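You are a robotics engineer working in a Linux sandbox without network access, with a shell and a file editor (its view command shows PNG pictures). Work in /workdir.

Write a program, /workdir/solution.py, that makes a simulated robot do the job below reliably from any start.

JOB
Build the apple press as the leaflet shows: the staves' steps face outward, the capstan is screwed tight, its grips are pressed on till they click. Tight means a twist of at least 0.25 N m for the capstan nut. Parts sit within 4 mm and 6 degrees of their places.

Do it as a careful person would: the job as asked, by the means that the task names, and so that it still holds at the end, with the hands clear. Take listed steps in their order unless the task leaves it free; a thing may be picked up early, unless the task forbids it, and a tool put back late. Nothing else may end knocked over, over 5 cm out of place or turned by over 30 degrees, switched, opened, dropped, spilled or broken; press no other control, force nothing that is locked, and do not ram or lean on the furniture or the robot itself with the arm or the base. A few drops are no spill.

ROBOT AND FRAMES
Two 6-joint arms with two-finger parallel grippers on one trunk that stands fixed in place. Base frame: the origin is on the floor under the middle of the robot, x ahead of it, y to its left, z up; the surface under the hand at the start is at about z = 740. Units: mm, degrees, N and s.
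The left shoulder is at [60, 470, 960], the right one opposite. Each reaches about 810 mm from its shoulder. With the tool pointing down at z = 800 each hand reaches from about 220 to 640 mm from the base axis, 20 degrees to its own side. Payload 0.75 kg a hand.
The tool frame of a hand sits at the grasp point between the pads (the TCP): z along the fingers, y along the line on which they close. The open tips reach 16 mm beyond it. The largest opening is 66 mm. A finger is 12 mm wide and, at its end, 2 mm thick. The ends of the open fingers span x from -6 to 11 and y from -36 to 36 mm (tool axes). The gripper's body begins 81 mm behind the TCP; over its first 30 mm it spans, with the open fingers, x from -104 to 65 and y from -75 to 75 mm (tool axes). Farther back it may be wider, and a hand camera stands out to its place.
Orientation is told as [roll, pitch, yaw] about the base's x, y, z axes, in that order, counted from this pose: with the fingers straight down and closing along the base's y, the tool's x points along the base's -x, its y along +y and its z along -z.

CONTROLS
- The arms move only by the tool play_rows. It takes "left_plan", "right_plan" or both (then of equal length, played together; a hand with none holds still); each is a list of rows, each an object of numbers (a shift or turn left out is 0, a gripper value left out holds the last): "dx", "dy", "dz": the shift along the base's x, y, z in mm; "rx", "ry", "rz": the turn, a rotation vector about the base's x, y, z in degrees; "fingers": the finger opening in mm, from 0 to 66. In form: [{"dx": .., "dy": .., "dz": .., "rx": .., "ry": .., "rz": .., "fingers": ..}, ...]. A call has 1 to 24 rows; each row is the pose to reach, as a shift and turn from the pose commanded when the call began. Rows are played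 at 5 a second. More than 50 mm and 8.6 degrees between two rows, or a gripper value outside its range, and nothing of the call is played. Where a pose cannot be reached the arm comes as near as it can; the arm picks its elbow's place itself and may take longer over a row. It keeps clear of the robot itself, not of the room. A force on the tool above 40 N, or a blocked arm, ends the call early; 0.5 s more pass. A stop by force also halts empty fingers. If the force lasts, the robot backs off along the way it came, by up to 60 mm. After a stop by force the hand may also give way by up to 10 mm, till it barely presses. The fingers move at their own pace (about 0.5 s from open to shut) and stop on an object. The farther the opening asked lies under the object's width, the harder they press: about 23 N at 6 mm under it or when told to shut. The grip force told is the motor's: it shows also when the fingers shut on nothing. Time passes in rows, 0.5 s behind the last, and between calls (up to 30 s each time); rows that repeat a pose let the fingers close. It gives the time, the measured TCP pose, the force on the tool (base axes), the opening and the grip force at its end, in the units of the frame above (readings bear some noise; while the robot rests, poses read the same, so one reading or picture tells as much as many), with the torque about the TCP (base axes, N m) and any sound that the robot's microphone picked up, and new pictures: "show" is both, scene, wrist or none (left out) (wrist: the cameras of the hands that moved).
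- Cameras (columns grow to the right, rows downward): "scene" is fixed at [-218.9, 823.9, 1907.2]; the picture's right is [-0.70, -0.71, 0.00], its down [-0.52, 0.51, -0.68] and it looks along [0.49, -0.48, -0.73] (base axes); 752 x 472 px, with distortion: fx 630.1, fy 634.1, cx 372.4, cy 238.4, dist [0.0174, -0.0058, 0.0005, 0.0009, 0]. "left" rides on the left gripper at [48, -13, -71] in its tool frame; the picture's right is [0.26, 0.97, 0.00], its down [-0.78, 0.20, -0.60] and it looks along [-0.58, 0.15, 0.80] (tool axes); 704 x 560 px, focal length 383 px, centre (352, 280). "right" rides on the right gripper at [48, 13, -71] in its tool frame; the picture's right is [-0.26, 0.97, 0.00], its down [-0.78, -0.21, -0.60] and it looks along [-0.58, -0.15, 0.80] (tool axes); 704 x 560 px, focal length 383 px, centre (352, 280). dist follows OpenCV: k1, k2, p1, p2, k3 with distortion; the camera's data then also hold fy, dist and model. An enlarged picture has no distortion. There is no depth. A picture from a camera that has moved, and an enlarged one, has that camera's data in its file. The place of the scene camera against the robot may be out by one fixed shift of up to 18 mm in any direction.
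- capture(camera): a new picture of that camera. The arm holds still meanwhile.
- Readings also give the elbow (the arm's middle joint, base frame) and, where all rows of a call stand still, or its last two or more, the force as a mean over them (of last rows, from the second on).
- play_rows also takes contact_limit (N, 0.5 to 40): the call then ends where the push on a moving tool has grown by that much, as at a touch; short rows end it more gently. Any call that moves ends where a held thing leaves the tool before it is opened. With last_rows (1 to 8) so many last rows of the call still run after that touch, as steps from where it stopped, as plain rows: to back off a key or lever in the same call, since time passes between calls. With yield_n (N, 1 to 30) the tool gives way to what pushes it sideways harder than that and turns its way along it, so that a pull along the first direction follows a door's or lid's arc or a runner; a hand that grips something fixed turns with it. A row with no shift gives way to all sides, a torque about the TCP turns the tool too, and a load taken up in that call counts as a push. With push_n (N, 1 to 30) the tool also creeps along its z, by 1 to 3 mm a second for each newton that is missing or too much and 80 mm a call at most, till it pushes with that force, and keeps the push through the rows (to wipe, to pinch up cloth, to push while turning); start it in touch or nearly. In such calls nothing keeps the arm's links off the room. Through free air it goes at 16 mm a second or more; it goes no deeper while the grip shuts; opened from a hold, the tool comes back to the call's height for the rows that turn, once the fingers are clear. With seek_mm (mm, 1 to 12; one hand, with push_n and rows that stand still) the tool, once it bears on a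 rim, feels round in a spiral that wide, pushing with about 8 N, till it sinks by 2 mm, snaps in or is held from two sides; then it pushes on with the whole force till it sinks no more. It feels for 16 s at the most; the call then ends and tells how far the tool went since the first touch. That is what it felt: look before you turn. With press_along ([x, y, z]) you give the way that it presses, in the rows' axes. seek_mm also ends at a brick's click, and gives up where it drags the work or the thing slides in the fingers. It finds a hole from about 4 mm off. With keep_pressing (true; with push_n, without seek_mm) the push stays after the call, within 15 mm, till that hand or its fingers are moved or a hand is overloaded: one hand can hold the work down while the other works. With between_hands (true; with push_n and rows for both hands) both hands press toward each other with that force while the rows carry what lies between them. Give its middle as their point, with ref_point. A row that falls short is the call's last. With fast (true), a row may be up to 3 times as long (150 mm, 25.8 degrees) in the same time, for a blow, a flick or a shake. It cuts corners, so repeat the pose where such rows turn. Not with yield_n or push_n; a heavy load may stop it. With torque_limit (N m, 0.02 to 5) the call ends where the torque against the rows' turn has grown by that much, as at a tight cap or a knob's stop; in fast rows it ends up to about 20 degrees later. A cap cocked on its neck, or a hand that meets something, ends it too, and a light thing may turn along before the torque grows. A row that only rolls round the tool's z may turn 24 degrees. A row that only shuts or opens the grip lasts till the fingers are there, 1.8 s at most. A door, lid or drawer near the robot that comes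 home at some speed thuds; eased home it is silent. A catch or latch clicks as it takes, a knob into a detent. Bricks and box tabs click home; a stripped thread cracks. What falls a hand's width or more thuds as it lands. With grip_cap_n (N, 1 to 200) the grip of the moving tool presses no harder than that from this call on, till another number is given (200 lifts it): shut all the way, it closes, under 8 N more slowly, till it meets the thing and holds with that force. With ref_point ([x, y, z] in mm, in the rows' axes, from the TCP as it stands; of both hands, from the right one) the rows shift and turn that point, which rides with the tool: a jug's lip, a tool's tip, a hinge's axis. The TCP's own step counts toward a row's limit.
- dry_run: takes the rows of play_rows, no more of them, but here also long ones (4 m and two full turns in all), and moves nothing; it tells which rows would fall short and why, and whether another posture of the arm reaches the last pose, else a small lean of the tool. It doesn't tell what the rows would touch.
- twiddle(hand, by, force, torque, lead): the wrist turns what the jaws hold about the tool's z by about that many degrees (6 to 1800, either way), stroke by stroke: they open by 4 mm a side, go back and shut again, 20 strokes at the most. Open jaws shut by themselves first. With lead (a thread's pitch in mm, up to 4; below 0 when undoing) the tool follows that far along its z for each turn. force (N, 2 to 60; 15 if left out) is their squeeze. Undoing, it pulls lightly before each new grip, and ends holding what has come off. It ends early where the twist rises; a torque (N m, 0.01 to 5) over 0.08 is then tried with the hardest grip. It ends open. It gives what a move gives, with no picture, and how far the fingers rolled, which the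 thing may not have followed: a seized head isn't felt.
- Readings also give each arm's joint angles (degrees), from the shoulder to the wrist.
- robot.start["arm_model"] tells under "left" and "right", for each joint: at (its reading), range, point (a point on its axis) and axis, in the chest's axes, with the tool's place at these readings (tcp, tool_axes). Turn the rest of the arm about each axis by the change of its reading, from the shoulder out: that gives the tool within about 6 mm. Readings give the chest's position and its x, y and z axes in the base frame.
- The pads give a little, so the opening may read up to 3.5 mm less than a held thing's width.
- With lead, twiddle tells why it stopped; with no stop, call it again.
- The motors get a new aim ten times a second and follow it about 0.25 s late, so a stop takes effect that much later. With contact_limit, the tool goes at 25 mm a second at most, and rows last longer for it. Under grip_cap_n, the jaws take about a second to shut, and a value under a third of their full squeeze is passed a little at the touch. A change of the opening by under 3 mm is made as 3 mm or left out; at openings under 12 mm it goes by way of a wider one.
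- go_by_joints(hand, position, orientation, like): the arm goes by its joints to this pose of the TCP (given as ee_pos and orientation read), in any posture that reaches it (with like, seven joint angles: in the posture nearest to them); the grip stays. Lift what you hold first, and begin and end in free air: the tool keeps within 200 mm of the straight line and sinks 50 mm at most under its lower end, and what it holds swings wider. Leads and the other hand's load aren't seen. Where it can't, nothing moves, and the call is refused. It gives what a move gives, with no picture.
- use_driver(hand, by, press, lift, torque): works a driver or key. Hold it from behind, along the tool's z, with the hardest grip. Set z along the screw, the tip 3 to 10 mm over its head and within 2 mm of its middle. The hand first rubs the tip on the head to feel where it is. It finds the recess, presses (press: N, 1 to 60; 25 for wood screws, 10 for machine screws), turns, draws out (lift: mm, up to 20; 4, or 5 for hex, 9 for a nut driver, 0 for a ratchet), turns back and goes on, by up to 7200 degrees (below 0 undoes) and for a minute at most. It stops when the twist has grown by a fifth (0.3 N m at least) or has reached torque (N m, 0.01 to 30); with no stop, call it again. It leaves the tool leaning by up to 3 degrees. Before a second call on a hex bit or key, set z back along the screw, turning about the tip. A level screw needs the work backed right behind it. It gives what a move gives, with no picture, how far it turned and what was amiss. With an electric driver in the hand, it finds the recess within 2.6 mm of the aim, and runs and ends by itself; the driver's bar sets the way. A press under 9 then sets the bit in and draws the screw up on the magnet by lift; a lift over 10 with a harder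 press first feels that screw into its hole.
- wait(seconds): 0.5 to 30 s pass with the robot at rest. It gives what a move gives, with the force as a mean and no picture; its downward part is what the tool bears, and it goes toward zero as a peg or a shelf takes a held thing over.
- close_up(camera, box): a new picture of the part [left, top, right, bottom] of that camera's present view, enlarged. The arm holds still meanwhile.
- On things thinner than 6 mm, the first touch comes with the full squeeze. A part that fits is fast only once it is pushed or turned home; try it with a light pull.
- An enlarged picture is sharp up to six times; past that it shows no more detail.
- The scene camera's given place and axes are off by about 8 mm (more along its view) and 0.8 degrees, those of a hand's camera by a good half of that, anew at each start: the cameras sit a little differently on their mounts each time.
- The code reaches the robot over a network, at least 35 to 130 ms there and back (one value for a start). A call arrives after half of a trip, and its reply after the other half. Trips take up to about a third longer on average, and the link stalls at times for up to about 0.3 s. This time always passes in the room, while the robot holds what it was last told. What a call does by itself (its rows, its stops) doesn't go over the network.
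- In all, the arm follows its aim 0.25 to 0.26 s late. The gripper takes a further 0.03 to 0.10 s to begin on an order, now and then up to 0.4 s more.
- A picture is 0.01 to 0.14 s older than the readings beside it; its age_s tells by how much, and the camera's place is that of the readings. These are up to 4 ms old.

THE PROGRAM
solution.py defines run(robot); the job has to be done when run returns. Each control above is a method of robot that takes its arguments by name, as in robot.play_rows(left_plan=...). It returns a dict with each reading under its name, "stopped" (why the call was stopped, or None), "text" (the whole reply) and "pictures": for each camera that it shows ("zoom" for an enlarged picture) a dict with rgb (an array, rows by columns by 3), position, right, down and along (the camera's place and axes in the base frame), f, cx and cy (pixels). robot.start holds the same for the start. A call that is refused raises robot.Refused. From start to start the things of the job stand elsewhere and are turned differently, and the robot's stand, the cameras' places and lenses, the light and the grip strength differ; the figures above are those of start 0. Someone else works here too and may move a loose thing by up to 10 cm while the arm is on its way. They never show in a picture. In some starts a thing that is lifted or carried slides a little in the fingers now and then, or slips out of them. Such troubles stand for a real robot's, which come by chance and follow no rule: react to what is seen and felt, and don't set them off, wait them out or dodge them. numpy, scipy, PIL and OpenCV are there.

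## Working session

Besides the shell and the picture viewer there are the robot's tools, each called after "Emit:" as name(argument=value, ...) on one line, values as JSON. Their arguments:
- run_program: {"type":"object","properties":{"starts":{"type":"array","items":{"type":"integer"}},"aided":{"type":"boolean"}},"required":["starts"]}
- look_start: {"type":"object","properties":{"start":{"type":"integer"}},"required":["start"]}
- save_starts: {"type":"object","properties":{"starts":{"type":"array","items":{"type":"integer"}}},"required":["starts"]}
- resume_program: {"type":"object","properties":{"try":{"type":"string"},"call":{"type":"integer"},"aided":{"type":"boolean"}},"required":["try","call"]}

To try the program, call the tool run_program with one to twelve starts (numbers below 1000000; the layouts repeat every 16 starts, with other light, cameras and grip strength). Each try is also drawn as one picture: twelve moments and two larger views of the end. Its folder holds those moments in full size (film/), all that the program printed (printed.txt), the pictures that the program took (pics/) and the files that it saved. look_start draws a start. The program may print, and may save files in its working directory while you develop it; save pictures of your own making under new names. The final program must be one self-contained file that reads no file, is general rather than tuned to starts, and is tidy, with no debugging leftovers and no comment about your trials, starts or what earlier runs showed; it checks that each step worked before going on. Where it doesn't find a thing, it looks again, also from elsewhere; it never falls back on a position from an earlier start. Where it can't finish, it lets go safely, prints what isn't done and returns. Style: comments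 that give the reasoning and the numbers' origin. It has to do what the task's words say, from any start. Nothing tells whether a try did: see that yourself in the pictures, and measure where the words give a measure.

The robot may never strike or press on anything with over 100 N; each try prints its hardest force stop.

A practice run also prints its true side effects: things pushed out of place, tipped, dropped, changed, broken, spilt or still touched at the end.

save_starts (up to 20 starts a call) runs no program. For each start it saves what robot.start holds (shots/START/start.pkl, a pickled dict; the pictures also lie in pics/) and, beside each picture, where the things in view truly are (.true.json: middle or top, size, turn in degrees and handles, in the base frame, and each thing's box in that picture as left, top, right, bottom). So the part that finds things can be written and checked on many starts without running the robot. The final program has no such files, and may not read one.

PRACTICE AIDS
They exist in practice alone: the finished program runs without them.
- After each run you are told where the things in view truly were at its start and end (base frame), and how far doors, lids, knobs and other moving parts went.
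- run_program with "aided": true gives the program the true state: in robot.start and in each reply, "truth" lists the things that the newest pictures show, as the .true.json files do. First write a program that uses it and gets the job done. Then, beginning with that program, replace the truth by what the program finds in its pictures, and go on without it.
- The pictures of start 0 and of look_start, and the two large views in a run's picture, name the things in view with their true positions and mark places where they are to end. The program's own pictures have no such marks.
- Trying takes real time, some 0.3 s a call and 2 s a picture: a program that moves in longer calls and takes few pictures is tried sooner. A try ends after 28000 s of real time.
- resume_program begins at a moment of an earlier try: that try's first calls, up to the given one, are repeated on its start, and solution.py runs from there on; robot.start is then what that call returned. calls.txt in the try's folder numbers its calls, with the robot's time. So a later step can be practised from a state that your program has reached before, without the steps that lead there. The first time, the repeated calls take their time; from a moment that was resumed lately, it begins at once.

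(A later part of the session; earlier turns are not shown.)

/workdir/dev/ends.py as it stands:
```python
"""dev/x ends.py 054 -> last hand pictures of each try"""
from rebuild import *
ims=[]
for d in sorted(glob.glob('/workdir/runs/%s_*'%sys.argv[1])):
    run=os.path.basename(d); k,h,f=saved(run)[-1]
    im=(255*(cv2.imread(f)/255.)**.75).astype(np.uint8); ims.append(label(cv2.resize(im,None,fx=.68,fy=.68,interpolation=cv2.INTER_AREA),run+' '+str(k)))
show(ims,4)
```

Emit:
run_program(starts=[1000,500024,119,121,122,123,125,127])

```text
start 1000: the program ran to its end; ended at 2303 s after 925 calls; force stops 0; side effects: none; picture: runs/059_start1000/film.png
truly, at the start (base frame, mm): strainer plate middle [374.0, -238.0, 747.0], turned 117.0 degrees; pressing board middle [405.0, -445.0, 754.0], turned -90.0 degrees; spacer block middle [565.0, -256.0, 753.0], turned -136.0 degrees; spacer block middle [315.0, -415.0, 753.0], turned 178.0 degrees; thrust collar middle [601.0, -467.0, 744.0], turned -158.0 degrees; stave middle [346.0, 190.0, 798.0], turned -90.0 degrees; stave middle [346.0, 110.0, 798.0], turned -90.0 degrees; stave middle [392.0, 190.0, 798.0], turned -90.0 degrees; stave middle [392.0, 110.0, 798.0], turned -90.0 degrees; stave middle [438.0, 190.0, 798.0], turned -90.0 degrees; stave middle [438.0, 110.0, 798.0], turned -90.0 degrees; stave middle [484.0, 190.0, 798.0], turned -90.0 degrees; stave middle [484.0, 110.0, 798.0], turned -90.0 degrees; basket hoop middle [606.0, 271.0, 748.0], turned 8.0 degrees; capstan nut middle [652.0, -575.0, 757.0], turned -41.0 degrees; capstan grip middle [641.0, -168.0, 753.0], turned 164.0 degrees
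truly, at the end (base frame, mm): pressing board middle [535.0, -100.0, 820.0], turned -167.0 degrees; spacer block middle [535.0, -99.0, 873.0], turned -17.0 degrees; thrust collar middle [534.0, -100.0, 890.0], turned -80.0 degrees; stave middle [581.0, -53.0, 844.0], turned 135.0 degrees; stave middle [601.0, -101.0, 844.0], turned 90.0 degrees; stave middle [489.0, -54.0, 844.0], turned -135.0 degrees; stave middle [535.0, -166.0, 845.0], turned 0.0 degrees; stave middle [581.0, -147.0, 845.0], turned 45.0 degrees; stave middle [535.0, -35.0, 845.0], turned -180.0 degrees; stave middle [488.0, -147.0, 845.0], turned -45.0 degrees; stave middle [470.0, -100.0, 845.0], turned -90.0 degrees; basket hoop middle [534.0, -99.0, 889.0], turned 0.0 degrees; capstan nut middle [535.0, -100.0, 912.0], turned 4.0 degrees; capstan grip middle [595.0, -96.0, 934.0], turned -91.0 degrees; capstan grip middle [475.0, -105.0, 934.0], turned 149.0 degrees
aw 0.4 [ 0.1 -0.3]
     fit refit basket hoop 0.92/53 [ 0.9 -1.   0. ] [0.2 0.1 0.2]
     refit True [ 0.1  0.3 88.6] yaw 0.6 [ 0.2 -0.5]
     fit sight_base base 0.64/104 [-0.  -0.1 -0.1] [-0. -0. -0.]
     fit refit basket hoop 0.78/418 [-0.2  0.6  0.3] [-0.4 -0.1 -0.6]
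     refit True [-0.1  0.9 88.9] yaw -0.0 [ 0.  -0.1]
checkpoint 923 
The press is built.
                                                                                                                                                                                                                                                                                                                                                                                                                                                                                                                                                                                                                                                                                                                                                                                                                                                                                                                                                                                                                                                                                                                                                                                                                                                                                                                                                                                                                                                                                                                                                                                                                                                                                                                                                                                                                                                                                                                                                                                                                                                                                                                                                                                    
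END left 0 calls 925 cpu 126 MB 536

start 500024: the program ran to its end; ended at 1967 s after 772 calls; force stops 0; side effects: none; picture: runs/059_start500024/film.png
truly, at the start (base frame, mm): strainer plate middle [374.0, -238.0, 747.0], turned 117.0 degrees; pressing board middle [405.0, -445.0, 754.0], turned -90.0 degrees; spacer block middle [565.0, -256.0, 753.0], turned -136.0 degrees; spacer block middle [315.0, -415.0, 753.0], turned 178.0 degrees; thrust collar middle [602.0, -467.0, 744.0], turned -158.0 degrees; stave middle [346.0, 190.0, 798.0], turned -90.0 degrees; stave middle [346.0, 110.0, 798.0], turned -90.0 degrees; stave middle [392.0, 190.0, 798.0], turned -90.0 degrees; stave middle [392.0, 110.0, 798.0], turned -90.0 degrees; stave middle [438.0, 190.0, 798.0], turned -90.0 degrees; stave middle [438.0, 110.0, 798.0], turned -90.0 degrees; stave middle [484.0, 190.0, 798.0], turned -90.0 degrees; stave middle [484.0, 110.0, 798.0], turned -90.0 degrees; basket hoop middle [606.0, 271.0, 748.0], turned 8.0 degrees; capstan nut middle [653.0, -575.0, 757.0], turned -41.0 degrees; capstan grip middle [641.0, -168.0, 753.0], turned 164.0 degrees
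truly, at the end (base frame, mm): pressing board middle [535.0, -100.0, 820.0], turned -166.0 degrees; spacer block middle [535.0, -100.0, 847.0], turned -165.0 degrees; spacer block middle [534.0, -100.0, 873.0], turned -16.0 degrees; thrust collar middle [536.0, -101.0, 890.0], turned -81.0 degrees; stave middle [582.0, -53.0, 845.0], turned 135.0 degrees; stave middle [601.0, -100.0, 844.0], turned 90.0 degrees; stave middle [535.0, -166.0, 844.0], turned 0.0 degrees; stave middle [535.0, -34.0, 844.0], turned -180.0 degrees; stave middle [582.0, -147.0, 844.0], turned 45.0 degrees; stave middle [489.0, -53.0, 845.0], turned -135.0 degrees; stave middle [488.0, -146.0, 845.0], turned -45.0 degrees; stave middle [469.0, -100.0, 845.0], turned -90.0 degrees; basket hoop middle [537.0, -100.0, 889.0], turned 0.0 degrees; capstan nut middle [535.0, -100.0, 912.0], turned 6.0 degrees; capstan grip middle [595.0, -93.0, 934.0], turned -89.0 degrees; capstan grip middle [475.0, -107.0, 934.0], turned -101.0 degrees
 -1. ] [ 0.4  0.4 -0. ]
     refit True [ 61.6   7.7 120.3] yaw 66.5 [ 0.4 -0.2]
checkpoint 768 
== #768 t=1956 cpu=114 centre the basket (1)
     fit sight_base base 0.66/93 [-0.1  0.2 -0.1] [ 0. -0.  0.]
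     fit refit basket hoop 0.73/401 [ 2.   0.6 -0.3] [-0.1  0.2  0.4]
     refit True [ 2.   0.5 88.7] yaw 0.4 [0.2 0.1]
checkpoint 770 
The press is built.
                                                                                                                                                                                                                                                                                                                                                                                                                                                                                                                                                                                                                                                                                                                                                                                                                                                                                                                                                                                                                                                                                                                                                                                                                                                                                                                                                                                                                                                                                                                                                                                                                                                                                                                                                                                                                                                                                                                                                                                                                                                                                                                                                                                    
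END left 0 calls 772 cpu 115 MB 525

start 119: the program ran to its end; ended at 1940 s after 759 calls; force stops 0; side effects: none; picture: runs/059_start119/film.png
truly, at the start (base frame, mm): strainer plate middle [341.0, 62.0, 747.0], turned -84.0 degrees; pressing board middle [354.0, -305.0, 754.0], turned -127.0 degrees; spacer block middle [301.0, 224.0, 753.0], turned 128.0 degrees; spacer block middle [637.0, -240.0, 753.0], turned -86.0 degrees; thrust collar middle [706.0, -302.0, 744.0], turned 23.0 degrees; stave middle [296.0, 440.0, 798.0], turned -90.0 degrees; stave middle [296.0, 360.0, 798.0], turned -90.0 degrees; stave middle [342.0, 440.0, 798.0], turned -90.0 degrees; stave middle [342.0, 360.0, 798.0], turned -90.0 degrees; stave middle [388.0, 440.0, 798.0], turned -90.0 degrees; stave middle [388.0, 360.0, 798.0], turned -90.0 degrees; stave middle [434.0, 440.0, 798.0], turned -90.0 degrees; stave middle [434.0, 360.0, 798.0], turned -90.0 degrees; basket hoop middle [569.0, 360.0, 748.0], turned 25.0 degrees; capstan nut middle [576.0, 19.0, 757.0], turned 141.0 degrees; capstan grip middle [612.0, -79.0, 753.0], turned 44.0 degrees
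truly, at the end (base frame, mm): pressing board middle [485.0, 150.0, 820.0], turned 21.0 degrees; spacer block middle [485.0, 150.0, 847.0], turned -51.0 degrees; spacer block middle [485.0, 150.0, 873.0], turned -48.0 degrees; thrust collar middle [485.0, 150.0, 890.0], turned 76.0 degrees; stave middle [485.0, 84.0, 845.0], turned 0.0 degrees; stave middle [438.0, 103.0, 844.0], turned -45.0 degrees; stave middle [419.0, 150.0, 844.0], turned -90.0 degrees; stave middle [438.0, 197.0, 844.0], turned -135.0 degrees; stave middle [485.0, 216.0, 845.0], turned -180.0 degrees; stave middle [532.0, 104.0, 845.0], turned 45.0 degrees; stave middle [532.0, 196.0, 844.0], turned 135.0 degrees; stave middle [551.0, 150.0, 844.0], turned 90.0 degrees; basket hoop middle [485.0, 149.0, 889.0], turned 46.0 degrees; capstan nut middle [485.0, 150.0, 912.0], turned 82.0 degrees; capstan grip middle [494.0, 209.0, 934.0], turned -75.0 degrees; capstan grip middle [476.0, 90.0, 934.0], turned -158.0 degrees
-0.2] [-0.4  0.3 -0. ]
     refit True [  9.1  59.9 120.5] yaw -98.5 [0.3 0.4]
checkpoint 755 
== #755 t=1928 cpu=129 centre the basket (1)
     fit sight_base base 0.44/186 [-0.   0.1  0. ] [-0. -0. -0.]
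     fit refit basket hoop 0.72/348 [ 0.2 -0.5 -0.1] [-0.1  0.   0.6]
     refit True [ 0.2 -0.5 88.9] yaw 45.6 [0.  0.1]
checkpoint 757 
The press is built.
                                                                                                                                                                                                                                                                                                                                                                                                                                                                                                                                                                                                                                                                                                                                                                                                                                                                                                                                                                                                                                                                                                                                                                                                                                                                                                                                                                                                                                                                                                                                                                                                                                                                                                                                                                                                                                                                                                                                                                                                                                                                                                                                                                                    
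END left 0 calls 759 cpu 129 MB 584

start 121: the program ran to its end; ended at 2360 s after 926 calls; force stops 0; side effects: none; picture: runs/059_start121/film.png
truly, at the start (base frame, mm): strainer plate middle [455.0, 15.0, 747.0], turned -7.0 degrees; pressing board middle [439.0, -134.0, 754.0], turned -88.0 degrees; spacer block middle [392.0, 141.0, 753.0], turned 124.0 degrees; spacer block middle [640.0, -328.0, 753.0], turned 13.0 degrees; thrust collar middle [334.0, -172.0, 744.0], turned 130.0 degrees; stave middle [346.0, 490.0, 798.0], turned -90.0 degrees; stave middle [346.0, 410.0, 798.0], turned -90.0 degrees; stave middle [392.0, 490.0, 798.0], turned -90.0 degrees; stave middle [392.0, 410.0, 798.0], turned -90.0 degrees; stave middle [438.0, 490.0, 798.0], turned -90.0 degrees; stave middle [438.0, 410.0, 798.0], turned -90.0 degrees; stave middle [484.0, 490.0, 798.0], turned -90.0 degrees; stave middle [484.0, 410.0, 798.0], turned -90.0 degrees; basket hoop middle [692.0, 503.0, 748.0], turned -8.0 degrees; capstan nut middle [670.0, 83.0, 757.0], turned 86.0 degrees; capstan grip middle [653.0, -215.0, 753.0], turned -35.0 degrees
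truly, at the end (base frame, mm): strainer plate middle [535.0, 200.0, 799.0], turned -95.0 degrees; pressing board middle [535.0, 200.0, 820.0], turned 18.0 degrees; spacer block middle [536.0, 199.0, 847.0], turned 44.0 degrees; spacer block middle [535.0, 199.0, 873.0], turned 90.0 degrees; thrust collar middle [535.0, 199.0, 890.0], turned 114.0 degrees; stave middle [489.0, 153.0, 844.0], turned -45.0 degrees; stave middle [469.0, 200.0, 844.0], turned -90.0 degrees; stave middle [535.0, 265.0, 844.0], turned -180.0 degrees; stave middle [582.0, 153.0, 845.0], turned 45.0 degrees; stave middle [489.0, 246.0, 844.0], turned -135.0 degrees; stave middle [582.0, 246.0, 845.0], turned 135.0 degrees; stave middle [601.0, 200.0, 845.0], turned 91.0 degrees; stave middle [535.0, 134.0, 844.0], turned 0.0 degrees; basket hoop middle [534.0, 200.0, 889.0], turned -45.0 degrees; capstan nut middle [535.0, 200.0, 912.0], turned 88.0 degrees; capstan grip middle [538.0, 260.0, 934.0], turned -130.0 degrees
 [-0.7  0.1 -0. ]
     refit True [ -2.3 -60.4 121.2] yaw -32.4 [-0.3  0.2]
checkpoint 922 
== #922 t=2349 cpu=157 centre the basket (1)
     fit sight_base base 0.42/208 [-0.1 -0.2  0. ] [-0.  0.  0.]
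     fit refit basket hoop 0.70/339 [-1.2 -0.1 -0.6] [-0.2 -0.  -0.1]
     refit True [-1.2 -0.1 88.4] yaw 134.9 [-0.   0.2]
checkpoint 924 
The press is built.
                                                                                                                                                                                                                                                                                                                                                                                                                                                                                                                                                                                                                                                                                                                                                                                                                                                                                                                                                                                                                                                                                                                                                                                                                                                                                                                                                                                                                                                                                                                                                                                                                                                                                                                                                                                                                                                                                                                                                                                                                                                                                                                                                                                    
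END left 0 calls 926 cpu 157 MB 634

start 122: the program ran to its end; ended at 1831 s after 736 calls; force stops 0; side effects: none; picture: runs/059_start122/film.png
truly, at the start (base frame, mm): strainer plate middle [304.0, 30.0, 747.0], turned 115.0 degrees; pressing board middle [399.0, -333.0, 754.0], turned -174.0 degrees; spacer block middle [410.0, -123.0, 753.0], turned 16.0 degrees; spacer block middle [333.0, -219.0, 753.0], turned -103.0 degrees; thrust collar middle [576.0, 11.0, 744.0], turned -82.0 degrees; stave middle [296.0, 440.0, 798.0], turned -90.0 degrees; stave middle [296.0, 360.0, 798.0], turned -90.0 degrees; stave middle [342.0, 440.0, 798.0], turned -90.0 degrees; stave middle [342.0, 360.0, 798.0], turned -90.0 degrees; stave middle [388.0, 440.0, 798.0], turned -90.0 degrees; stave middle [388.0, 360.0, 798.0], turned -90.0 degrees; stave middle [434.0, 440.0, 798.0], turned -90.0 degrees; stave middle [434.0, 360.0, 798.0], turned -90.0 degrees; basket hoop middle [575.0, 326.0, 748.0], turned -25.0 degrees; capstan nut middle [563.0, -100.0, 757.0], turned -93.0 degrees; capstan grip middle [502.0, -370.0, 753.0], turned -140.0 degrees
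truly, at the end (base frame, mm): strainer plate middle [485.0, 151.0, 799.0], turned 163.0 degrees; pressing board middle [486.0, 150.0, 820.0], turned 149.0 degrees; spacer block middle [486.0, 150.0, 847.0], turned -30.0 degrees; spacer block middle [484.0, 150.0, 873.0], turned 150.0 degrees; thrust collar middle [484.0, 150.0, 890.0], turned -128.0 degrees; stave middle [485.0, 84.0, 844.0], turned 0.0 degrees; stave middle [439.0, 103.0, 844.0], turned -45.0 degrees; stave middle [419.0, 150.0, 844.0], turned -90.0 degrees; stave middle [532.0, 103.0, 845.0], turned 45.0 degrees; stave middle [438.0, 197.0, 845.0], turned -135.0 degrees; stave middle [485.0, 216.0, 844.0], turned -180.0 degrees; stave middle [532.0, 197.0, 844.0], turned 135.0 degrees; stave middle [551.0, 150.0, 844.0], turned 90.0 degrees; basket hoop middle [485.0, 150.0, 889.0], turned -45.0 degrees; capstan nut middle [485.0, 150.0, 912.0], turned -85.0 degrees; capstan grip middle [490.0, 90.0, 934.0], turned -160.0 degrees
] [ 0.8 -1.2  0. ]
     refit True [ -4.   60.  121.2] yaw -99.8 [-1.4 -0.6]
checkpoint 732 
== #732 t=1820 cpu=112 centre the basket (1)
     fit sight_base base 0.57/157 [ 0.   0.1 -0.1] [-0. -0. -0.]
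     fit refit basket hoop 0.74/409 [-0.1  0.2 -0.6] [-0.1 -0.2 -0. ]
     refit True [-0.1  0.2 88.4] yaw -0.0 [-0.2  0.1]
checkpoint 734 
The press is built.
                                                                                                                                                                                                                                                                                                                                                                                                                                                                                                                                                                                                                                                                                                                                                                                                                                                                                                                                                                                                                                                                                                                                                                                                                                                                                                                                                                                                                                                                                                                                                                                                                                                                                                                                                                                                                                                                                                                                                                                                                                                                                                                                                                                    
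END left 0 calls 736 cpu 113 MB 428

start 123: the program ran to its end; ended at 1726 s after 703 calls; force stops 1, the hardest at 40 N; side effects: none; picture: runs/059_start123/film.png
truly, at the start (base frame, mm): strainer plate middle [351.0, -260.0, 747.0], turned 155.0 degrees; pressing board middle [722.0, -356.0, 754.0], turned 15.0 degrees; spacer block middle [317.0, 140.0, 753.0], turned -127.0 degrees; spacer block middle [358.0, -8.0, 753.0], turned -91.0 degrees; thrust collar middle [638.0, 48.0, 744.0], turned -61.0 degrees; stave middle [296.0, 390.0, 798.0], turned -90.0 degrees; stave middle [296.0, 310.0, 798.0], turned -90.0 degrees; stave middle [342.0, 390.0, 798.0], turned -90.0 degrees; stave middle [342.0, 310.0, 798.0], turned -90.0 degrees; stave middle [388.0, 390.0, 798.0], turned -90.0 degrees; stave middle [388.0, 310.0, 798.0], turned -90.0 degrees; stave middle [434.0, 390.0, 798.0], turned -90.0 degrees; stave middle [434.0, 310.0, 798.0], turned -90.0 degrees; basket hoop middle [691.0, 357.0, 748.0], turned -126.0 degrees; capstan nut middle [562.0, -90.0, 757.0], turned 166.0 degrees; capstan grip middle [485.0, -346.0, 753.0], turned 137.0 degrees
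truly, at the end (base frame, mm): pressing board middle [485.0, 99.0, 820.0], turned 121.0 degrees; spacer block middle [486.0, 99.0, 873.0], turned 172.0 degrees; spacer block middle [485.0, 100.0, 847.0], turned -120.0 degrees; thrust collar middle [484.0, 99.0, 890.0], turned -47.0 degrees; stave middle [439.0, 53.0, 845.0], turned -45.0 degrees; stave middle [420.0, 100.0, 844.0], turned -90.0 degrees; stave middle [485.0, 34.0, 845.0], turned 0.0 degrees; stave middle [531.0, 53.0, 845.0], turned 45.0 degrees; stave middle [439.0, 146.0, 844.0], turned -135.0 degrees; stave middle [550.0, 100.0, 845.0], turned 90.0 degrees; stave middle [485.0, 166.0, 845.0], turned 180.0 degrees; stave middle [532.0, 146.0, 844.0], turned 135.0 degrees; basket hoop middle [483.0, 101.0, 889.0], turned 180.0 degrees; capstan nut middle [485.0, 100.0, 912.0], turned 156.0 degrees; capstan grip middle [430.0, 124.0, 934.0], turned -161.0 degrees; capstan grip middle [540.0, 75.0, 934.0], turned -97.0 degrees
 0. ] [ 0.4 -0.4  0. ]
     refit True [ 55.2 -24.1 122. ] yaw 80.6 [-0.7 -0.1]
checkpoint 699 
== #699 t=1715 cpu=96 centre the basket (1)
     fit sight_base base 0.62/116 [-0.3  0.2 -0. ] [-0.  0.  0.]
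     fit refit basket hoop 0.72/427 [-1.2  1.4 -0.4] [-0.2  0.2 -0.3]
     refit True [-1.2  1.4 88.6] yaw -45.3 [0.2 0.2]
checkpoint 701 
The press is built.
                                                                                                                                                                                                                                                                                                                                                                                                                                                                                                                                                                                                                                                                                                                                                                                                                                                                                                                                                                                                                                                                                                                                                                                                                                                                                                                                                                                                                                                                                                                                                                                                                                                                                                                                                                                                                                                                                                                                                                                                                                                                                                                                                                                    
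END left 0 calls 703 cpu 97 MB 514

start 125: the program ran to its end; ended at 1825 s after 736 calls; force stops 0; side effects: none; picture: runs/059_start125/film.png
truly, at the start (base frame, mm): strainer plate middle [452.0, -312.0, 747.0], turned -14.0 degrees; pressing board middle [504.0, -508.0, 754.0], turned 129.0 degrees; spacer block middle [361.0, -515.0, 753.0], turned 84.0 degrees; spacer block middle [319.0, 13.0, 753.0], turned -20.0 degrees; thrust collar middle [601.0, -142.0, 744.0], turned 111.0 degrees; stave middle [296.0, 240.0, 798.0], turned -90.0 degrees; stave middle [296.0, 160.0, 798.0], turned -90.0 degrees; stave middle [342.0, 240.0, 798.0], turned -90.0 degrees; stave middle [342.0, 160.0, 798.0], turned -90.0 degrees; stave middle [388.0, 240.0, 798.0], turned -90.0 degrees; stave middle [388.0, 160.0, 798.0], turned -90.0 degrees; stave middle [434.0, 240.0, 798.0], turned -90.0 degrees; stave middle [434.0, 160.0, 798.0], turned -90.0 degrees; basket hoop middle [622.0, 325.0, 748.0], turned -53.0 degrees; capstan nut middle [599.0, -312.0, 757.0], turned -122.0 degrees; capstan grip middle [734.0, -320.0, 753.0], turned 65.0 degrees
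truly, at the end (base frame, mm): pressing board middle [485.0, -51.0, 820.0], turned -51.0 degrees; spacer block middle [486.0, -51.0, 847.0], turned -4.0 degrees; spacer block middle [485.0, -50.0, 873.0], turned 11.0 degrees; thrust collar middle [484.0, -51.0, 890.0], turned 111.0 degrees; stave middle [551.0, -50.0, 845.0], turned 90.0 degrees; stave middle [438.0, -3.0, 844.0], turned -135.0 degrees; stave middle [485.0, 15.0, 844.0], turned 180.0 degrees; stave middle [419.0, -50.0, 844.0], turned -90.0 degrees; stave middle [532.0, -3.0, 844.0], turned 135.0 degrees; stave middle [531.0, -97.0, 844.0], turned 45.0 degrees; stave middle [485.0, -116.0, 845.0], turned 0.0 degrees; stave middle [439.0, -97.0, 844.0], turned -45.0 degrees; basket hoop middle [485.0, -51.0, 889.0], turned -45.0 degrees; capstan nut middle [485.0, -50.0, 912.0], turned 174.0 degrees; capstan grip middle [425.0, -43.0, 934.0], turned -169.0 degrees; capstan grip middle [545.0, -57.0, 934.0], turned -104.0 degrees
1] [ 0.4 -0.2 -0. ]
     refit True [ 60.2  -6.4 120.6] yaw 83.4 [-0.1 -0.2]
checkpoint 732 
== #732 t=1812 cpu=103 centre the basket (1)
     fit sight_base base 0.41/176 [-0.   0.1 -0. ] [ 0. -0.  0.]
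     fit refit basket hoop 0.76/284 [-0.5 -0.2 -0.7] [ 0.1  0.  -0.4]
     refit True [-0.5 -0.2 88.3] yaw 44.6 [ 0.  -0.1]
checkpoint 734 
The press is built.
                                                                                                                                                                                                                                                                                                                                                                                                                                                                                                                                                                                                                                                                                                                                                                                                                                                                                                                                                                                                                                                                                                                                                                                                                                                                                                                                                                                                                                                                                                                                                                                                                                                                                                                                                                                                                                                                                                                                                                                                                                                                                                                                                                                    
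END left 0 calls 736 cpu 103 MB 430

start 127: the program ran to its end; ended at 1795 s after 721 calls; force stops 0; side effects: none; picture: runs/059_start127/film.png
truly, at the start (base frame, mm): strainer plate middle [387.0, 144.0, 747.0], turned -79.0 degrees; pressing board middle [396.0, -118.0, 754.0], turned -69.0 degrees; spacer block middle [543.0, -65.0, 753.0], turned -133.0 degrees; spacer block middle [434.0, -360.0, 753.0], turned -155.0 degrees; thrust collar middle [644.0, -51.0, 744.0], turned 81.0 degrees; stave middle [346.0, 390.0, 798.0], turned -90.0 degrees; stave middle [346.0, 310.0, 798.0], turned -90.0 degrees; stave middle [392.0, 390.0, 798.0], turned -90.0 degrees; stave middle [392.0, 310.0, 798.0], turned -90.0 degrees; stave middle [438.0, 390.0, 798.0], turned -90.0 degrees; stave middle [438.0, 310.0, 798.0], turned -90.0 degrees; stave middle [484.0, 390.0, 798.0], turned -90.0 degrees; stave middle [484.0, 310.0, 798.0], turned -90.0 degrees; basket hoop middle [660.0, 455.0, 748.0], turned 94.0 degrees; capstan nut middle [584.0, -325.0, 757.0], turned 117.0 degrees; capstan grip middle [441.0, -236.0, 753.0], turned 122.0 degrees
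truly, at the end (base frame, mm): pressing board middle [535.0, 100.0, 820.0], turned -70.0 degrees; spacer block middle [535.0, 100.0, 847.0], turned -167.0 degrees; spacer block middle [535.0, 100.0, 873.0], turned 130.0 degrees; thrust collar middle [534.0, 100.0, 890.0], turned 81.0 degrees; stave middle [488.0, 53.0, 844.0], turned -45.0 degrees; stave middle [581.0, 53.0, 845.0], turned 46.0 degrees; stave middle [600.0, 100.0, 845.0], turned 91.0 degrees; stave middle [535.0, 34.0, 844.0], turned 0.0 degrees; stave middle [469.0, 100.0, 844.0], turned -90.0 degrees; stave middle [535.0, 165.0, 844.0], turned 180.0 degrees; stave middle [582.0, 146.0, 844.0], turned 135.0 degrees; stave middle [489.0, 146.0, 844.0], turned -135.0 degrees; basket hoop middle [534.0, 100.0, 889.0], turned 46.0 degrees; capstan nut middle [535.0, 100.0, 912.0], turned 66.0 degrees; capstan grip middle [510.0, 45.0, 934.0], turned -178.0 degrees; capstan grip middle [560.0, 155.0, 934.0], turned -103.0 degrees
0.1 0. ] [ 0.1 -0.1 -0. ]
     refit True [ 26.2  55.  120.8] yaw 80.6 [0.3 0. ]
checkpoint 717 
== #717 t=1783 cpu=106 centre the basket (1)
     fit sight_base base 0.36/159 [0.3 0.2 0. ] [-0.  0. -0.]
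     fit refit basket hoop 0.74/332 [-0.5  1.3 -0.3] [-0.   0.3  0.1]
     refit True [-0.5  1.3 88.7] yaw -44.9 [0.3 0. ]
checkpoint 719 
The press is built.
                                                                                                                                                                                                                                                                                                                                                                                                                                                                                                                                                                                                                                                                                                                                                                                                                                                                                                                                                                                                                                                                                                                                                                                                                                                                                                                                                                                                                                                                                                                                                                                                                                                                                                                                                                                                                                                                                                                                                                                                                                                                                                                                                                                    
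END left 0 calls 721 cpu 107 MB 543
```

```bash
cd /workdir; for r in runs/059_*; do echo "$r"; grep -a "Trying\|^  #[0-9]* play_rows\|SEARCH \|SHOVE\|RELAY" $r/printed.txt | cut -c1-220; done; dev/x ends.py 059
```

```text
runs/059_start1000
  #68 SHOVE capstan grip [ 651. -156.  753.] ('right', np.float64(8.1), array([  -0., -118.]), 'stave')
  #101 SEARCH capstan grip (110, 220) [ 631. -270.  752.]
Trying to put the strainer plate on the spindle: things round the strainer plate aren't where they were.
  #116 SEARCH strainer plate (110, 220) [ 384. -229.  739.]
  #243 plan stave right RELAY>[ 376. -238.] [0. 0. 1.] 5.6 w 11 at [351. 118. 745.] lean 40/40
  #345 plan stave left RELAY>[ 377. -230.] [ 0. -1.  0.] 5.8 w 7 at [442. 199. 746.] lean 50/40
  #392 plan stave right RELAY>[ 376. -178.] [0. 0. 1.] 4.4 w 11 at [397. 118. 746.] lean 50/50
Trying to put a grip on the capstan: the capstan grip doesn't go in.
  #833 play_rows None ['heard: snap']
  #834 plan capstan grip right RELAY>[ 500. -358.] [-1.  0.  0.] 4.6 w 25 at [ 623. -257.  751.] lean 20/20
  #882 play_rows None ['heard: snap']
runs/059_start119
  #143 plan spacer block right RELAY>[406. -10.] [0. 0. 1.] 4.0 w 52 at [ 636. -238.  740.] lean 20/20
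  #190 plan thrust collar right RELAY>[366.  41.] [0. 0. 1.] 7.5 w 38 at [ 705. -300.  739.] lean 30/30
Trying to stand a stave in a slot: things round the stave aren't where they were.
Trying to stand a stave in a slot: things round the stave aren't where they were.
  #416 play_rows stopped in row 10 (left hand): the held thing left the tool; the commanded pose is now the measured one []
Trying to put the hoop on the staves: the left arm was stopped: stopped in row 10 (left hand): the held thing left the tool; the commanded pose is now the measured one.
  #419 SEARCH basket hoop (110, 220) [563. 362. 773.]
Trying to put the hoop on the staves: things round the basket hoop aren't where they were.
  #662 play_rows None ['heard: snap']
  #663 plan capstan grip right RELAY>[400.  -1.] [0. 0. 1.] 5.0 w 25 at [625. -63. 751.] lean 40/48
  #675 play_rows stopped in row 10 (right hand): the held thing left the tool; the commanded pose is now the measured one []
Trying to put a grip on the capstan: the right arm was stopped: stopped in row 10 (right hand): the held thing left the tool; the commanded pose is now the measured one.
  #677 SEARCH capstan grip (110, 220) [625. -63. 789.]
  #691 plan capstan grip right RELAY>[373. -65.] [-1.  0.  0.] 4.4 w 25 at [ 530. -159.  752.] lean 20/20
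  #743 play_rows None ['heard: snap']
runs/059_start121
  #69 SHOVE capstan nut [672.  80. 757.] ('left', np.float64(10.8), array([-30., -72.]), 'stave')
  #69 SHOVE capstan grip [598.  57. 753.] ('left', np.float64(6.4), array([-30., -72.]), 'stave')
  #100 SEARCH capstan grip (110, 220) [550.  -5. 752.]
  #114 SHOVE capstan nut [672.  80. 757.] ('left', np.float64(9.9), array([-55., -55.]), 'stave')
  #148 SEARCH capstan nut (110, 220) [617.  25. 740.]
  #161 SHOVE capstan nut [634.  49. 756.] ('left', np.float64(7.6), array([-30., -30.]), 'stave')
  #193 SEARCH capstan nut (110, 220) [604.  19. 739.]
  #284 plan spacer block right RELAY>[401.   5.] [0. 0. 1.] 4.1 w 52 at [ 639. -331.  741.] lean 20/20
  #386 play_rows stopped in row 10 (left hand): the held thing left the tool; the commanded pose is now the measured one []
Trying to stand a stave in a slot: the left arm was stopped: stopped in row 10 (left hand): the held thing left the tool; the commanded pose is now the measured one.
  #388 SEARCH stave (110, 220) [485. 487. 782.]
  #572 play_rows stopped in row 24 (left hand): the held thing left the tool; the commanded pose is now the measured one []
Trying to put the hoop on the staves: the left arm was stopped: stopped in row 24 (left hand): the held thing left the tool; the commanded pose is now the measured one.
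  #574 SEARCH basket hoop (110, 220) [625. 306. 927.]
  #616 plan capstan nut right RELAY>[446. -10.] [0. 0. 1.] 6.6 w 8 at [613.  28. 739.] lean 50/50
  #804 plan capstan grip right RELAY>[415.   2.] [-1.   0.3  0. ] 4.7 w 40 at [ 669. -231.  752.] lean 35/20
  #856 play_rows None ['heard: snap']
  #857 plan capstan grip right RELAY>[389. -80.] [-0.7 -0.7  0. ] 5.4 w 40 at [550.   2. 751.] lean 45/0
  #909 play_rows None ['heard: snap']
runs/059_start122
  #143 plan spacer block right RELAY>[395. -30.] [0. 0. 1.] 3.8 w 52 at [ 334. -222.  740.] lean 20/20
  #187 plan thrust collar right RELAY>[401. -10.] [0. 0. 1.] 8.6 w 38 at [578.   8. 740.] lean 40/40
Trying to stand a stave in a slot: the left arm finds no free way.
  #652 play_rows None ['heard: snap']
  #653 plan capstan grip right RELAY>[329. -64.] [-1.  0.  0.] 6.0 w 25 at [487.   2. 752.] lean 40/40
  #720 play_rows None ['heard: snap']
runs/059_start123
  #69 SHOVE thrust collar [633.  43. 744.] ('left', np.float64(8.9), array([-83., -83.]), 'stave')
  #102 SEARCH thrust collar (110, 220) [550. -40. 739.]
  #599 play_rows stopped in row 5 (left hand): the force on the tool passed its limit at 40 N (the readings are from after the stop); the commanded pose is now the measured one []
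  #645 play_rows None ['heard: snap']
  #682 play_rows None ['heard: snap']
runs/059_start125
  #65 plan capstan grip right RELAY>[ 385. -202.] [0. 0. 1.] 6.2 w 25 at [ 740. -302.  751.] lean 42/48
Trying to put the strainer plate on the spindle: things round the strainer plate aren't where they were.
  #261 plan stave right RELAY>[ 314. -273.] [0. 0. 1.] 5.4 w 7 at [385. 160. 746.] lean 50/50
  #310 plan stave left RELAY>[ 318. -325.] [-0.  1.  0.] 10.8 w 7 at [431. 240. 745.] lean 30/60
  #330 plan stave right RELAY>[ 479. -438.] [0. 0. 1.] 3.7 w 11 at [ 318. -325.  759.] lean 40/50
  #676 play_rows None ['heard: snap']
  #719 play_rows None ['heard: snap']
runs/059_start127
Trying to put the pressing board on the spindle: the pressing board has moved.
Trying to put the pressing board on the spindle: things round the pressing board aren't where they were.
  #107 SEARCH pressing board (110, 220) [ 389. -112.  740.]
  #652 play_rows None ['heard: snap']
  #653 plan capstan grip right RELAY>[385.   0.] [0. 0. 1.] 4.2 w 25 at [ 589. -179.  751.] lean 40/48
  #705 play_rows None ['heard: snap']
runs/059_start500024
  #73 SEARCH capstan grip (110, 300, 1000) [0. 0. 0.]
  #93 SHOVE capstan grip [ 651. -155.  755.] ('right', np.float64(8.3), array([  -0., -118.]), 'stave')
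  #125 SEARCH capstan grip (110, 220) [ 631. -268.  756.]
  #253 plan stave right RELAY>[ 422. -268.] [0. 0. 1.] 5.0 w 11 at [351. 117. 745.] lean 30/30
  #342 plan stave left RELAY>[ 377. -178.] [0. 0. 1.] 5.0 w 11 at [442. 198. 745.] lean 50/50
  #390 plan stave left RELAY>[ 377. -178.] [0. 0. 1.] 5.6 w 11 at [396. 197. 745.] lean 60/60
  #709 play_rows None ['heard: snap']
  #710 plan capstan grip right RELAY>[ 503. -411.] [-1.  0.  0.] 4.6 w 25 at [ 621. -257.  752.] lean 20/20
  #756 play_rows None ['heard: snap']
```

View /workdir/tmp/m.png

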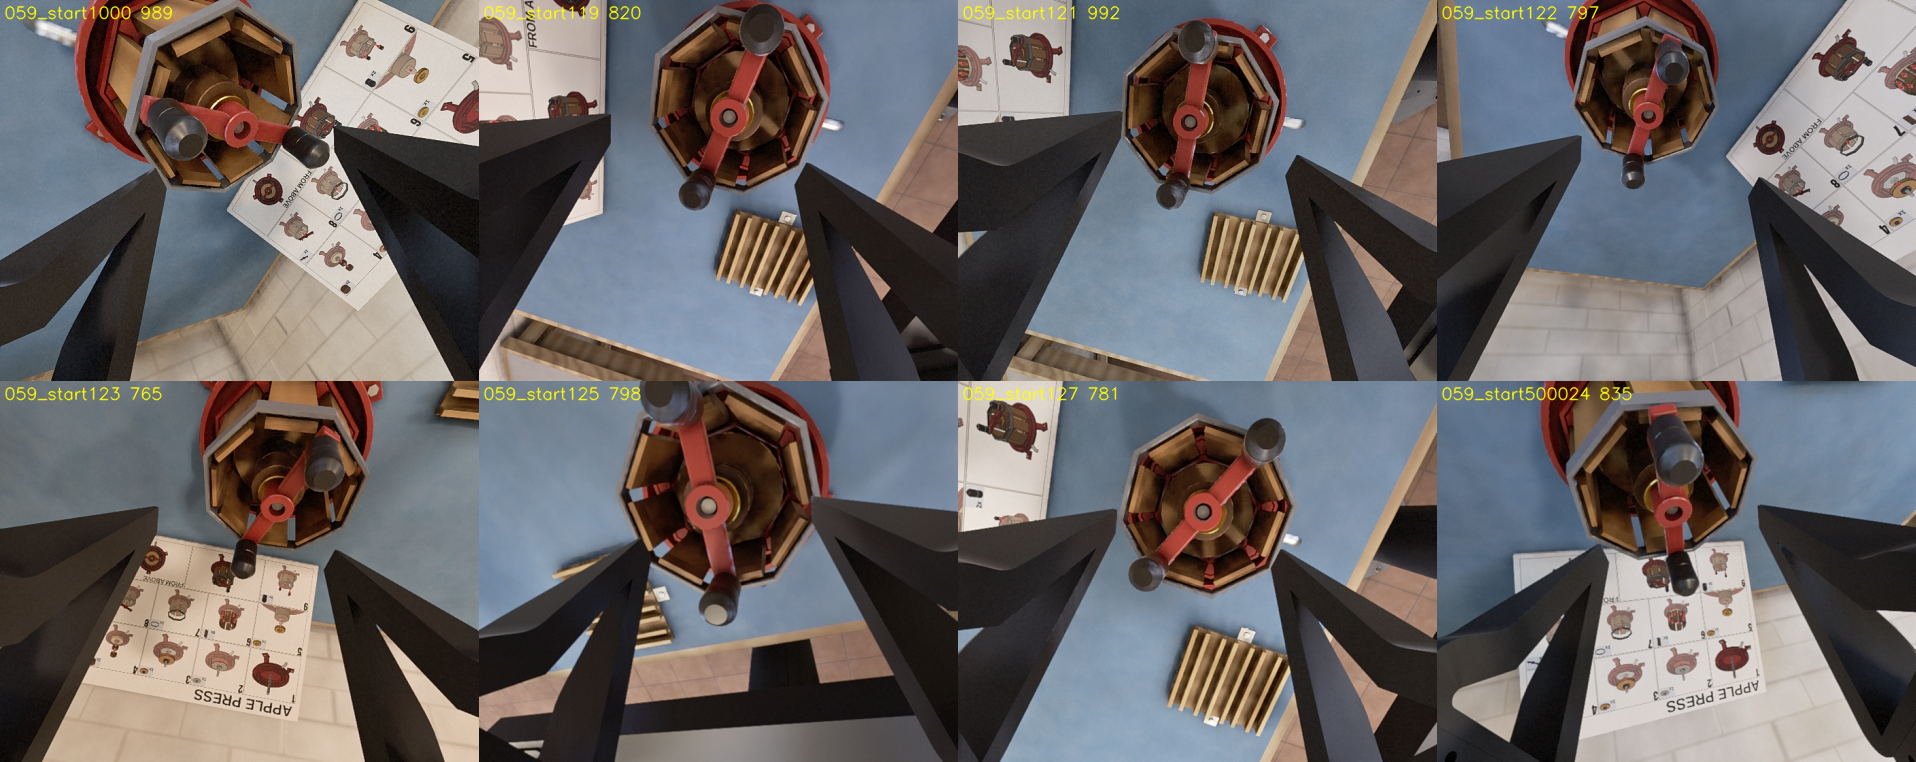

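```bash
cd /workdir && awk '/put a grip on the capstan/{f=1} f' runs/059_start1000/printed.txt | cut -c1-170 | head -90; echo ......; grep -a -B14 -A10 "force on the tool" runs/059_start123/printed.txt | cut -c1-170; echo ......; grep -a -B10 -A16 "no free way" runs/059_start122/printed.txt | cut -c1-170
```

```text
== #722 t=1874 cpu=108 put a grip on the capstan (5)
  #722 plan capstan grip right final 1.5 w 25 at [ 547. -388.  751.] lean 0/88
     fit measure capstan grip 0.79/187 [ 0.1 -0.4 -0.3] [0.1 0.2 0.7]
     fit measure capstan grip 0.53/127 [-3.   1.8 -1.4] [-0.  -0.   2.9]
     fit approach capstan grip 0.83/195 [ 0.3 -0.2 -0.2] [ 0.   0.2 -0.1]
     fit check_hold capstan grip 0.84/202 [0.3 0.4 0.4] [0.  0.3 0.3]
    #734 taken gap 23.8
     fit check_hold capstan grip 0.81/203 [ 0.  0. -0.] [-0.  -0.1 -0.1]
     fit refit capstan nut 0.72/115 [1.8 2.6 0.4] [-0.9  0.3 -1.8]
     refit True [  1.8   2.6 103.1] yaw -169.9 [0.4 0.9]
     fit check_hold capstan grip 0.83/200 [-0. -0. -0.] [-0.   0.  -0.1]
     fit refit capstan nut 0.74/116 [2.  1.5 0.6] [-0.6  0.4 -1.3]
     refit True [  2.    1.5 103.3] yaw -171.1 [0.4 0.6]
     fit check_hold capstan grip 0.76/206 [-0.3 -2.1  0.2] [-4.3  0.7  0. ]
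     fit refit capstan nut 0.75/118 [2.4 1.3 0.7] [-0.9  0.3 -0.2]
     refit True [  2.4   1.2 103.4] yaw -171.3 [0.3 0.9]
     fit check_hold capstan grip 0.75/206 [-0.4 -1.4  0. ] [-2.1  0.5  0. ]
     fit refit capstan nut 0.69/99 [0.8 0.8 0.7] [ 0.1 -0.1 -0.4]
     refit True [  0.8   0.8 103.4] yaw -171.8 [-0.1 -0.1]
     fit check_hold capstan grip 0.72/207 [-0.2 -0.9  0.1] [-2.2  0.5 -0. ]
     fit refit capstan nut 0.76/74 [ 1.8 -0.4  0.7] [-0.1  0.4  0.9]
     refit True [  1.8  -0.4 103.4] yaw -170.8 [0.4 0.1]
     fit check_hold capstan grip 0.68/211 [-0.2 -1.5  0.1] [-3.1  0.5 -0. ]
     fit refit capstan nut 0.79/63 [1.5 0.1 0.9] [-0.2  0.3  0.5]
     refit True [  1.5   0.1 103.6] yaw -170.3 [0.3 0.2]
     fit check_hold capstan grip 0.68/211 [-0.1 -0.3 -0. ] [-0.7  0.1 -0. ]
     fit refit capstan nut 0.80/62 [ 1.5 -0.8  0.7] [-0.4  0.3 -0.2]
     refit True [  1.5  -0.8 103.4] yaw -170.5 [0.3 0.4]
     fit check_hold capstan grip 0.67/214 [-0.1 -0.9  0.1] [-1.9  0.1  0.1]
     fit refit capstan nut 0.82/59 [ 1.5 -0.5  0.4] [-0.3  0.4  0.2]
     refit True [  1.5  -0.5 103.1] yaw -170.4 [0.4 0.3]
     fit check_hold capstan grip 0.64/213 [-0.  -0.1  0. ] [-0.1  0.1  0.1]
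     fit refit capstan nut 0.82/84 [ 1.4 -0.3  0.4] [-0.5  0.1  2.1]
     refit True [  1.4  -0.3 103.1] yaw -168.3 [0.1 0.5]
     fit check_hold capstan grip 0.65/215 [-0.2 -0.7  0.1] [-1.4  0.5 -0. ]
     fit refit capstan nut 0.78/78 [1.4 0.  0.7] [-0.5  0.1 -0.2]
     refit True [  1.4  -0.  103.4] yaw -168.5 [0.1 0.5]
Trying to put a grip on the capstan: the capstan grip doesn't go in.
checkpoint 792 trouble
     fit check_hold capstan grip 0.73/216 [ 0.1 -0.   0.1] [0.1 0.1 0.3]
== #801 t=2041 cpu=114 put a grip on the capstan (5)
  #801 plan capstan grip right final 1.2 w 25 at [ 448. -284.  751.] lean 40/48
     fit measure capstan grip 0.85/126 [-0.6 -2.1 -1. ] [0.  0.  0.8]
     fit measure capstan grip 0.34/171 [-1.3 -1.9  0. ] [-0.  -0.   0.6]
     fit approach capstan grip 0.85/128 [-0.1  0.1 -0.7] [-0.  -0.  -0.4]
     fit check_hold capstan grip 0.85/111 [-0.7 -1.2 -0.1] [ 0.1  0.6 -1.5]
    #812 taken gap 23.6
     fit check_hold capstan grip 0.87/111 [-0.2  0.   0.1] [-0.   0.2  0.1]
     fit refit capstan nut 0.71/281 [ 0.8  0.3 -0.2] [ 0.5 -0.   0.4]
     refit True [  0.8   0.3 102.5] yaw -168.1 [-0.  -0.5]
    #822 down [-0.3  0.   2.8] gap 23.6
     fit refit capstan grip 0.94/125 [-0.6 -0.1  2.2] [-0.3 -0.1 -0. ]
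     refit True [-58.6 -12.3 122.8] yaw -3.1 [-0.1 -0.3]
checkpoint 825 
== #825 t=2091 cpu=117 press the grip on till it clicks (5)
     push [-0. -0. -8.] [-1.0, -1.2, 2.7] [ 486.3 -102.6  955. ] Counter()
     push [ -0.  -0. -14.] [3.8, 2.6, 10.5] [ 486.  -102.9  954.8] Counter()
     push [ -0.  -0. -20.] [5.2, 5.2, 16.7] [ 485.7 -103.3  954.7] Counter()
  #833 play_rows None ['heard: snap']
     push [ -0.  -0. -26.] [2.5, 1.9, 16.8] [ 484.7 -104.5  954. ] Counter({'snap': 1})
checkpoint 834 
== #834 t=2114 cpu=117 put a grip on the capstan (4)
  #834 plan capstan grip right RELAY>[ 500. -358.] [-1.  0.  0.] 4.6 w 25 at [ 623. -257.  751.] lean 20/20
     fit measure capstan grip 0.77/224 [ 1.1 -0.7 -1.2] [-0.  -0.4  0.1]
     fit measure capstan grip 0.51/120 [-3.7 -0.4  0.2] [-0.  -0.  -0.7]
     fit approach capstan grip 0.79/226 [-0.2  0.3  0.3] [-0.  -0.4  0. ]
     fit check_hold capstan grip 0.72/224 [-0.2  0.   0.2] [-0.4 -0.7  1.3]
    #849 taken gap 24.0
     fit check_hold capstan grip 0.75/219 [-0.   0.1  0.1] [-0.   0.   0.3]
  #856 plan capstan grip right final 1.5 w 25 at [ 501. -357.  751.] lean 30/59
     fit measure capstan grip 0.86/127 [-0.9  1.5 -0.2] [-0. -0.  0.]
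     fit measure capstan grip 0.48/108 [-1.7  2.1  1.9] [ 0.1  0.  -2.1]
     fit approach capstan grip 0.87/116 [-0.3 -0.   0.3] [-0.  -0.  -0.1]
     fit check_hold capstan grip 0.79/101 [ 0.2 -0.2 -0. ] [-1.  -0.4  1.1]
    #867 taken gap 23.6
     fit check_hold capstan grip 0.82/101 [0.1 0.2 0. ] [ 0.4 -0.3  0.1]
     fit refit capstan nut 0.75/72 [-0.   0.5  0.5] [-0.  -0.2  1.1]
     refit True [ -0.    0.5 103.2] yaw -167.1 [-0.2  0. ]
    #873 down [-0.4  0.6  2.5] gap 23.6
     fit refit capstan grip 0.95/99 [-0.   0.5  1.7] [ 0.1  0.4 -0. ]
     refit True [ 58.4  14.4 123.5] yaw 72.9 [ 0.2 -0.1]
checkpoint 876 
== #876 t=2205 cpu=122 press the grip on till it clicks (4)
     push [-0. -0. -8.] [-6.7, -4.2, 1.9] [601.3 -73.5 955.5] Counter({'snap': 1})
     push [ -0.  -0. -14.] [-5.4, -2.2, 7.2] [599.7 -72.9 955.1] Counter({'snap': 1})
  #882 play_rows None ['heard: snap']
     push [ -0.  -0. -20.] [3.0, 1.5, 14.0] [598.5 -73.2 954.5] Counter({'snap': 2})
checkpoint 883 
== #883 t=2224 cpu=122 try the nut with the grips on (3)
     push [0. 0. 0.] [1.5, -0.5, -0.1] [ 490.7 -113.6  941.2] Counter({'snap': 2})
......
     fit refit capstan nut 0.78/149 [0.6 0.3 0.2] [0.4 0.2 2.4]
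     refit True [  0.6   0.3 108. ] yaw -65.6 [ 0.3 -0.4]
     fit refit capstan nut 0.79/149 [0.5 0.2 0.1] [0.3 0.1 2. ]
     refit True [  0.5   0.2 107.2] yaw -65.9 [ 0.1 -0.3]
     fit refit capstan nut 0.80/147 [ 0.6  0.2 -0. ] [0.4 0.2 1.8]
     refit True [  0.6   0.2 106.2] yaw -66.5 [ 0.2 -0.4]
     fit refit capstan nut 0.80/149 [0.6 0.3 0.1] [0.4 0.4 2. ]
     refit True [  0.6   0.3 105.5] yaw -65.0 [ 0.4 -0.4]
     fit refit capstan nut 0.79/151 [ 0.6  0.4 -0.1] [0.4 0.3 1.7]
     refit True [  0.6   0.4 104.4] yaw -68.1 [ 0.3 -0.3]
     push [0. 0. 0.] [-1.2, 2.1, -2.1] [509.8  58.4 908.1] Counter()
    #578 wind False
     fit refit capstan nut 0.74/154 [ 0.3  0.2 -0. ] [0.2 0.6 2.4]
     refit True [  0.3   0.2 103.4] yaw -76.8 [ 0.6 -0.2]
  #599 play_rows stopped in row 5 (left hand): the force on the tool passed its limit at 40 N (the readings are from after the stop); the commanded pose is now the measur
    #599 wind True
     fit refit capstan nut 0.78/159 [0.2 0.2 0.4] [-0.4  0.6 -2.1]
     refit True [  0.2   0.2 103.2] yaw -18.8 [0.6 0.3]
checkpoint 603 
== #603 t=1491 cpu=91 put a grip on the capstan (5)
  #603 plan capstan grip right final 1.5 w 25 at [ 464. -336.  751.] lean 10/77
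     fit measure capstan grip 0.71/172 [-0.3 -0.4 -0.9] [ 0.  0. -1.]
     fit measure capstan grip 0.36/126 [-0.4 -0.6 -0.1] [-0.  -0.  -1.1]
     fit approach capstan grip 0.72/171 [ 0.1  0.  -0.3] [0.  0.  0.1]
     fit check_hold capstan grip 0.84/160 [-1.   1.4  0.8] [-2.3 -2.3 -1.1]
......
     fit refit stave 0.91/124 [-0.1  0.8 -0.1] [ 0.4 -0.1 -0.1]
     refit True [-66.    0.8  -0.1] yaw 179.9 [-0.1 -0.4]
checkpoint 367 
== #367 t=926 cpu=63 stand a stave in a slot (10)
  #367 plan stave left final 2.7 w 7 at [298. 436. 748.] lean 30/30
     fit measure stave 0.79/164 [ 2.2  2.9 -1.3] [-0.1  0.1  0. ]
     fit measure stave 0.50/166 [2.7 2.1 0.4] [-0.  -0.1 -0. ]
     fit approach stave 0.89/147 [ 0.7 -0.3 -0.2] [ 0.  -0.1 -0.1]
     fit check_hold stave 0.94/126 [ 1.3 -0.9 -0.6] [-0.2 -0.4  0.7]
    #378 taken gap 6.0
Trying to stand a stave in a slot: the left arm finds no free way.
checkpoint 378 trouble
     fit check_hold stave 0.89/129 [-0.9 -0.1  0. ] [-0.   0.5 -0.2]
     settle [ 0.3  1.7 -0.8]
== #387 t=991 cpu=83 stand a stave in a slot (10)
  #387 plan stave left final 0.9 w 11 at [425. 599. 740.] lean 20/20
     fit measure stave 0.86/107 [-1.7 -0.4  0.2] [0.2 0.2 0. ]
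     fit measure stave 0.50/104 [-1.7 -0.8 -0.8] [ 0.1  0.5 -0. ]
     fit approach stave 0.87/113 [ 0.2 -0.2  0.1] [-0.1 -0.1 -0. ]
     fit check_hold stave 0.94/70 [-0.7 -0.3 -0.2] [-0.2 -0.  -0.1]
    #399 taken gap 10.1
     fit check_hold stave 0.86/72 [-0.2  0.6  0.4] [ 0.3  0.3 -0.2]
     fit sight_base base 0.61/120 [-0.3 -0.3 -0.1] [ 0. -0. -0.]
    #407 down [-0.4 -0.7  1.1] gap 10.1
     fit refit stave 0.94/94 [-0.3 -0.2 -0.3] [-0.2  0.2  0.1]
     refit True [ -0.3 -66.1  -0.3] yaw -89.9 [0.2 0.2]
checkpoint 410 
```

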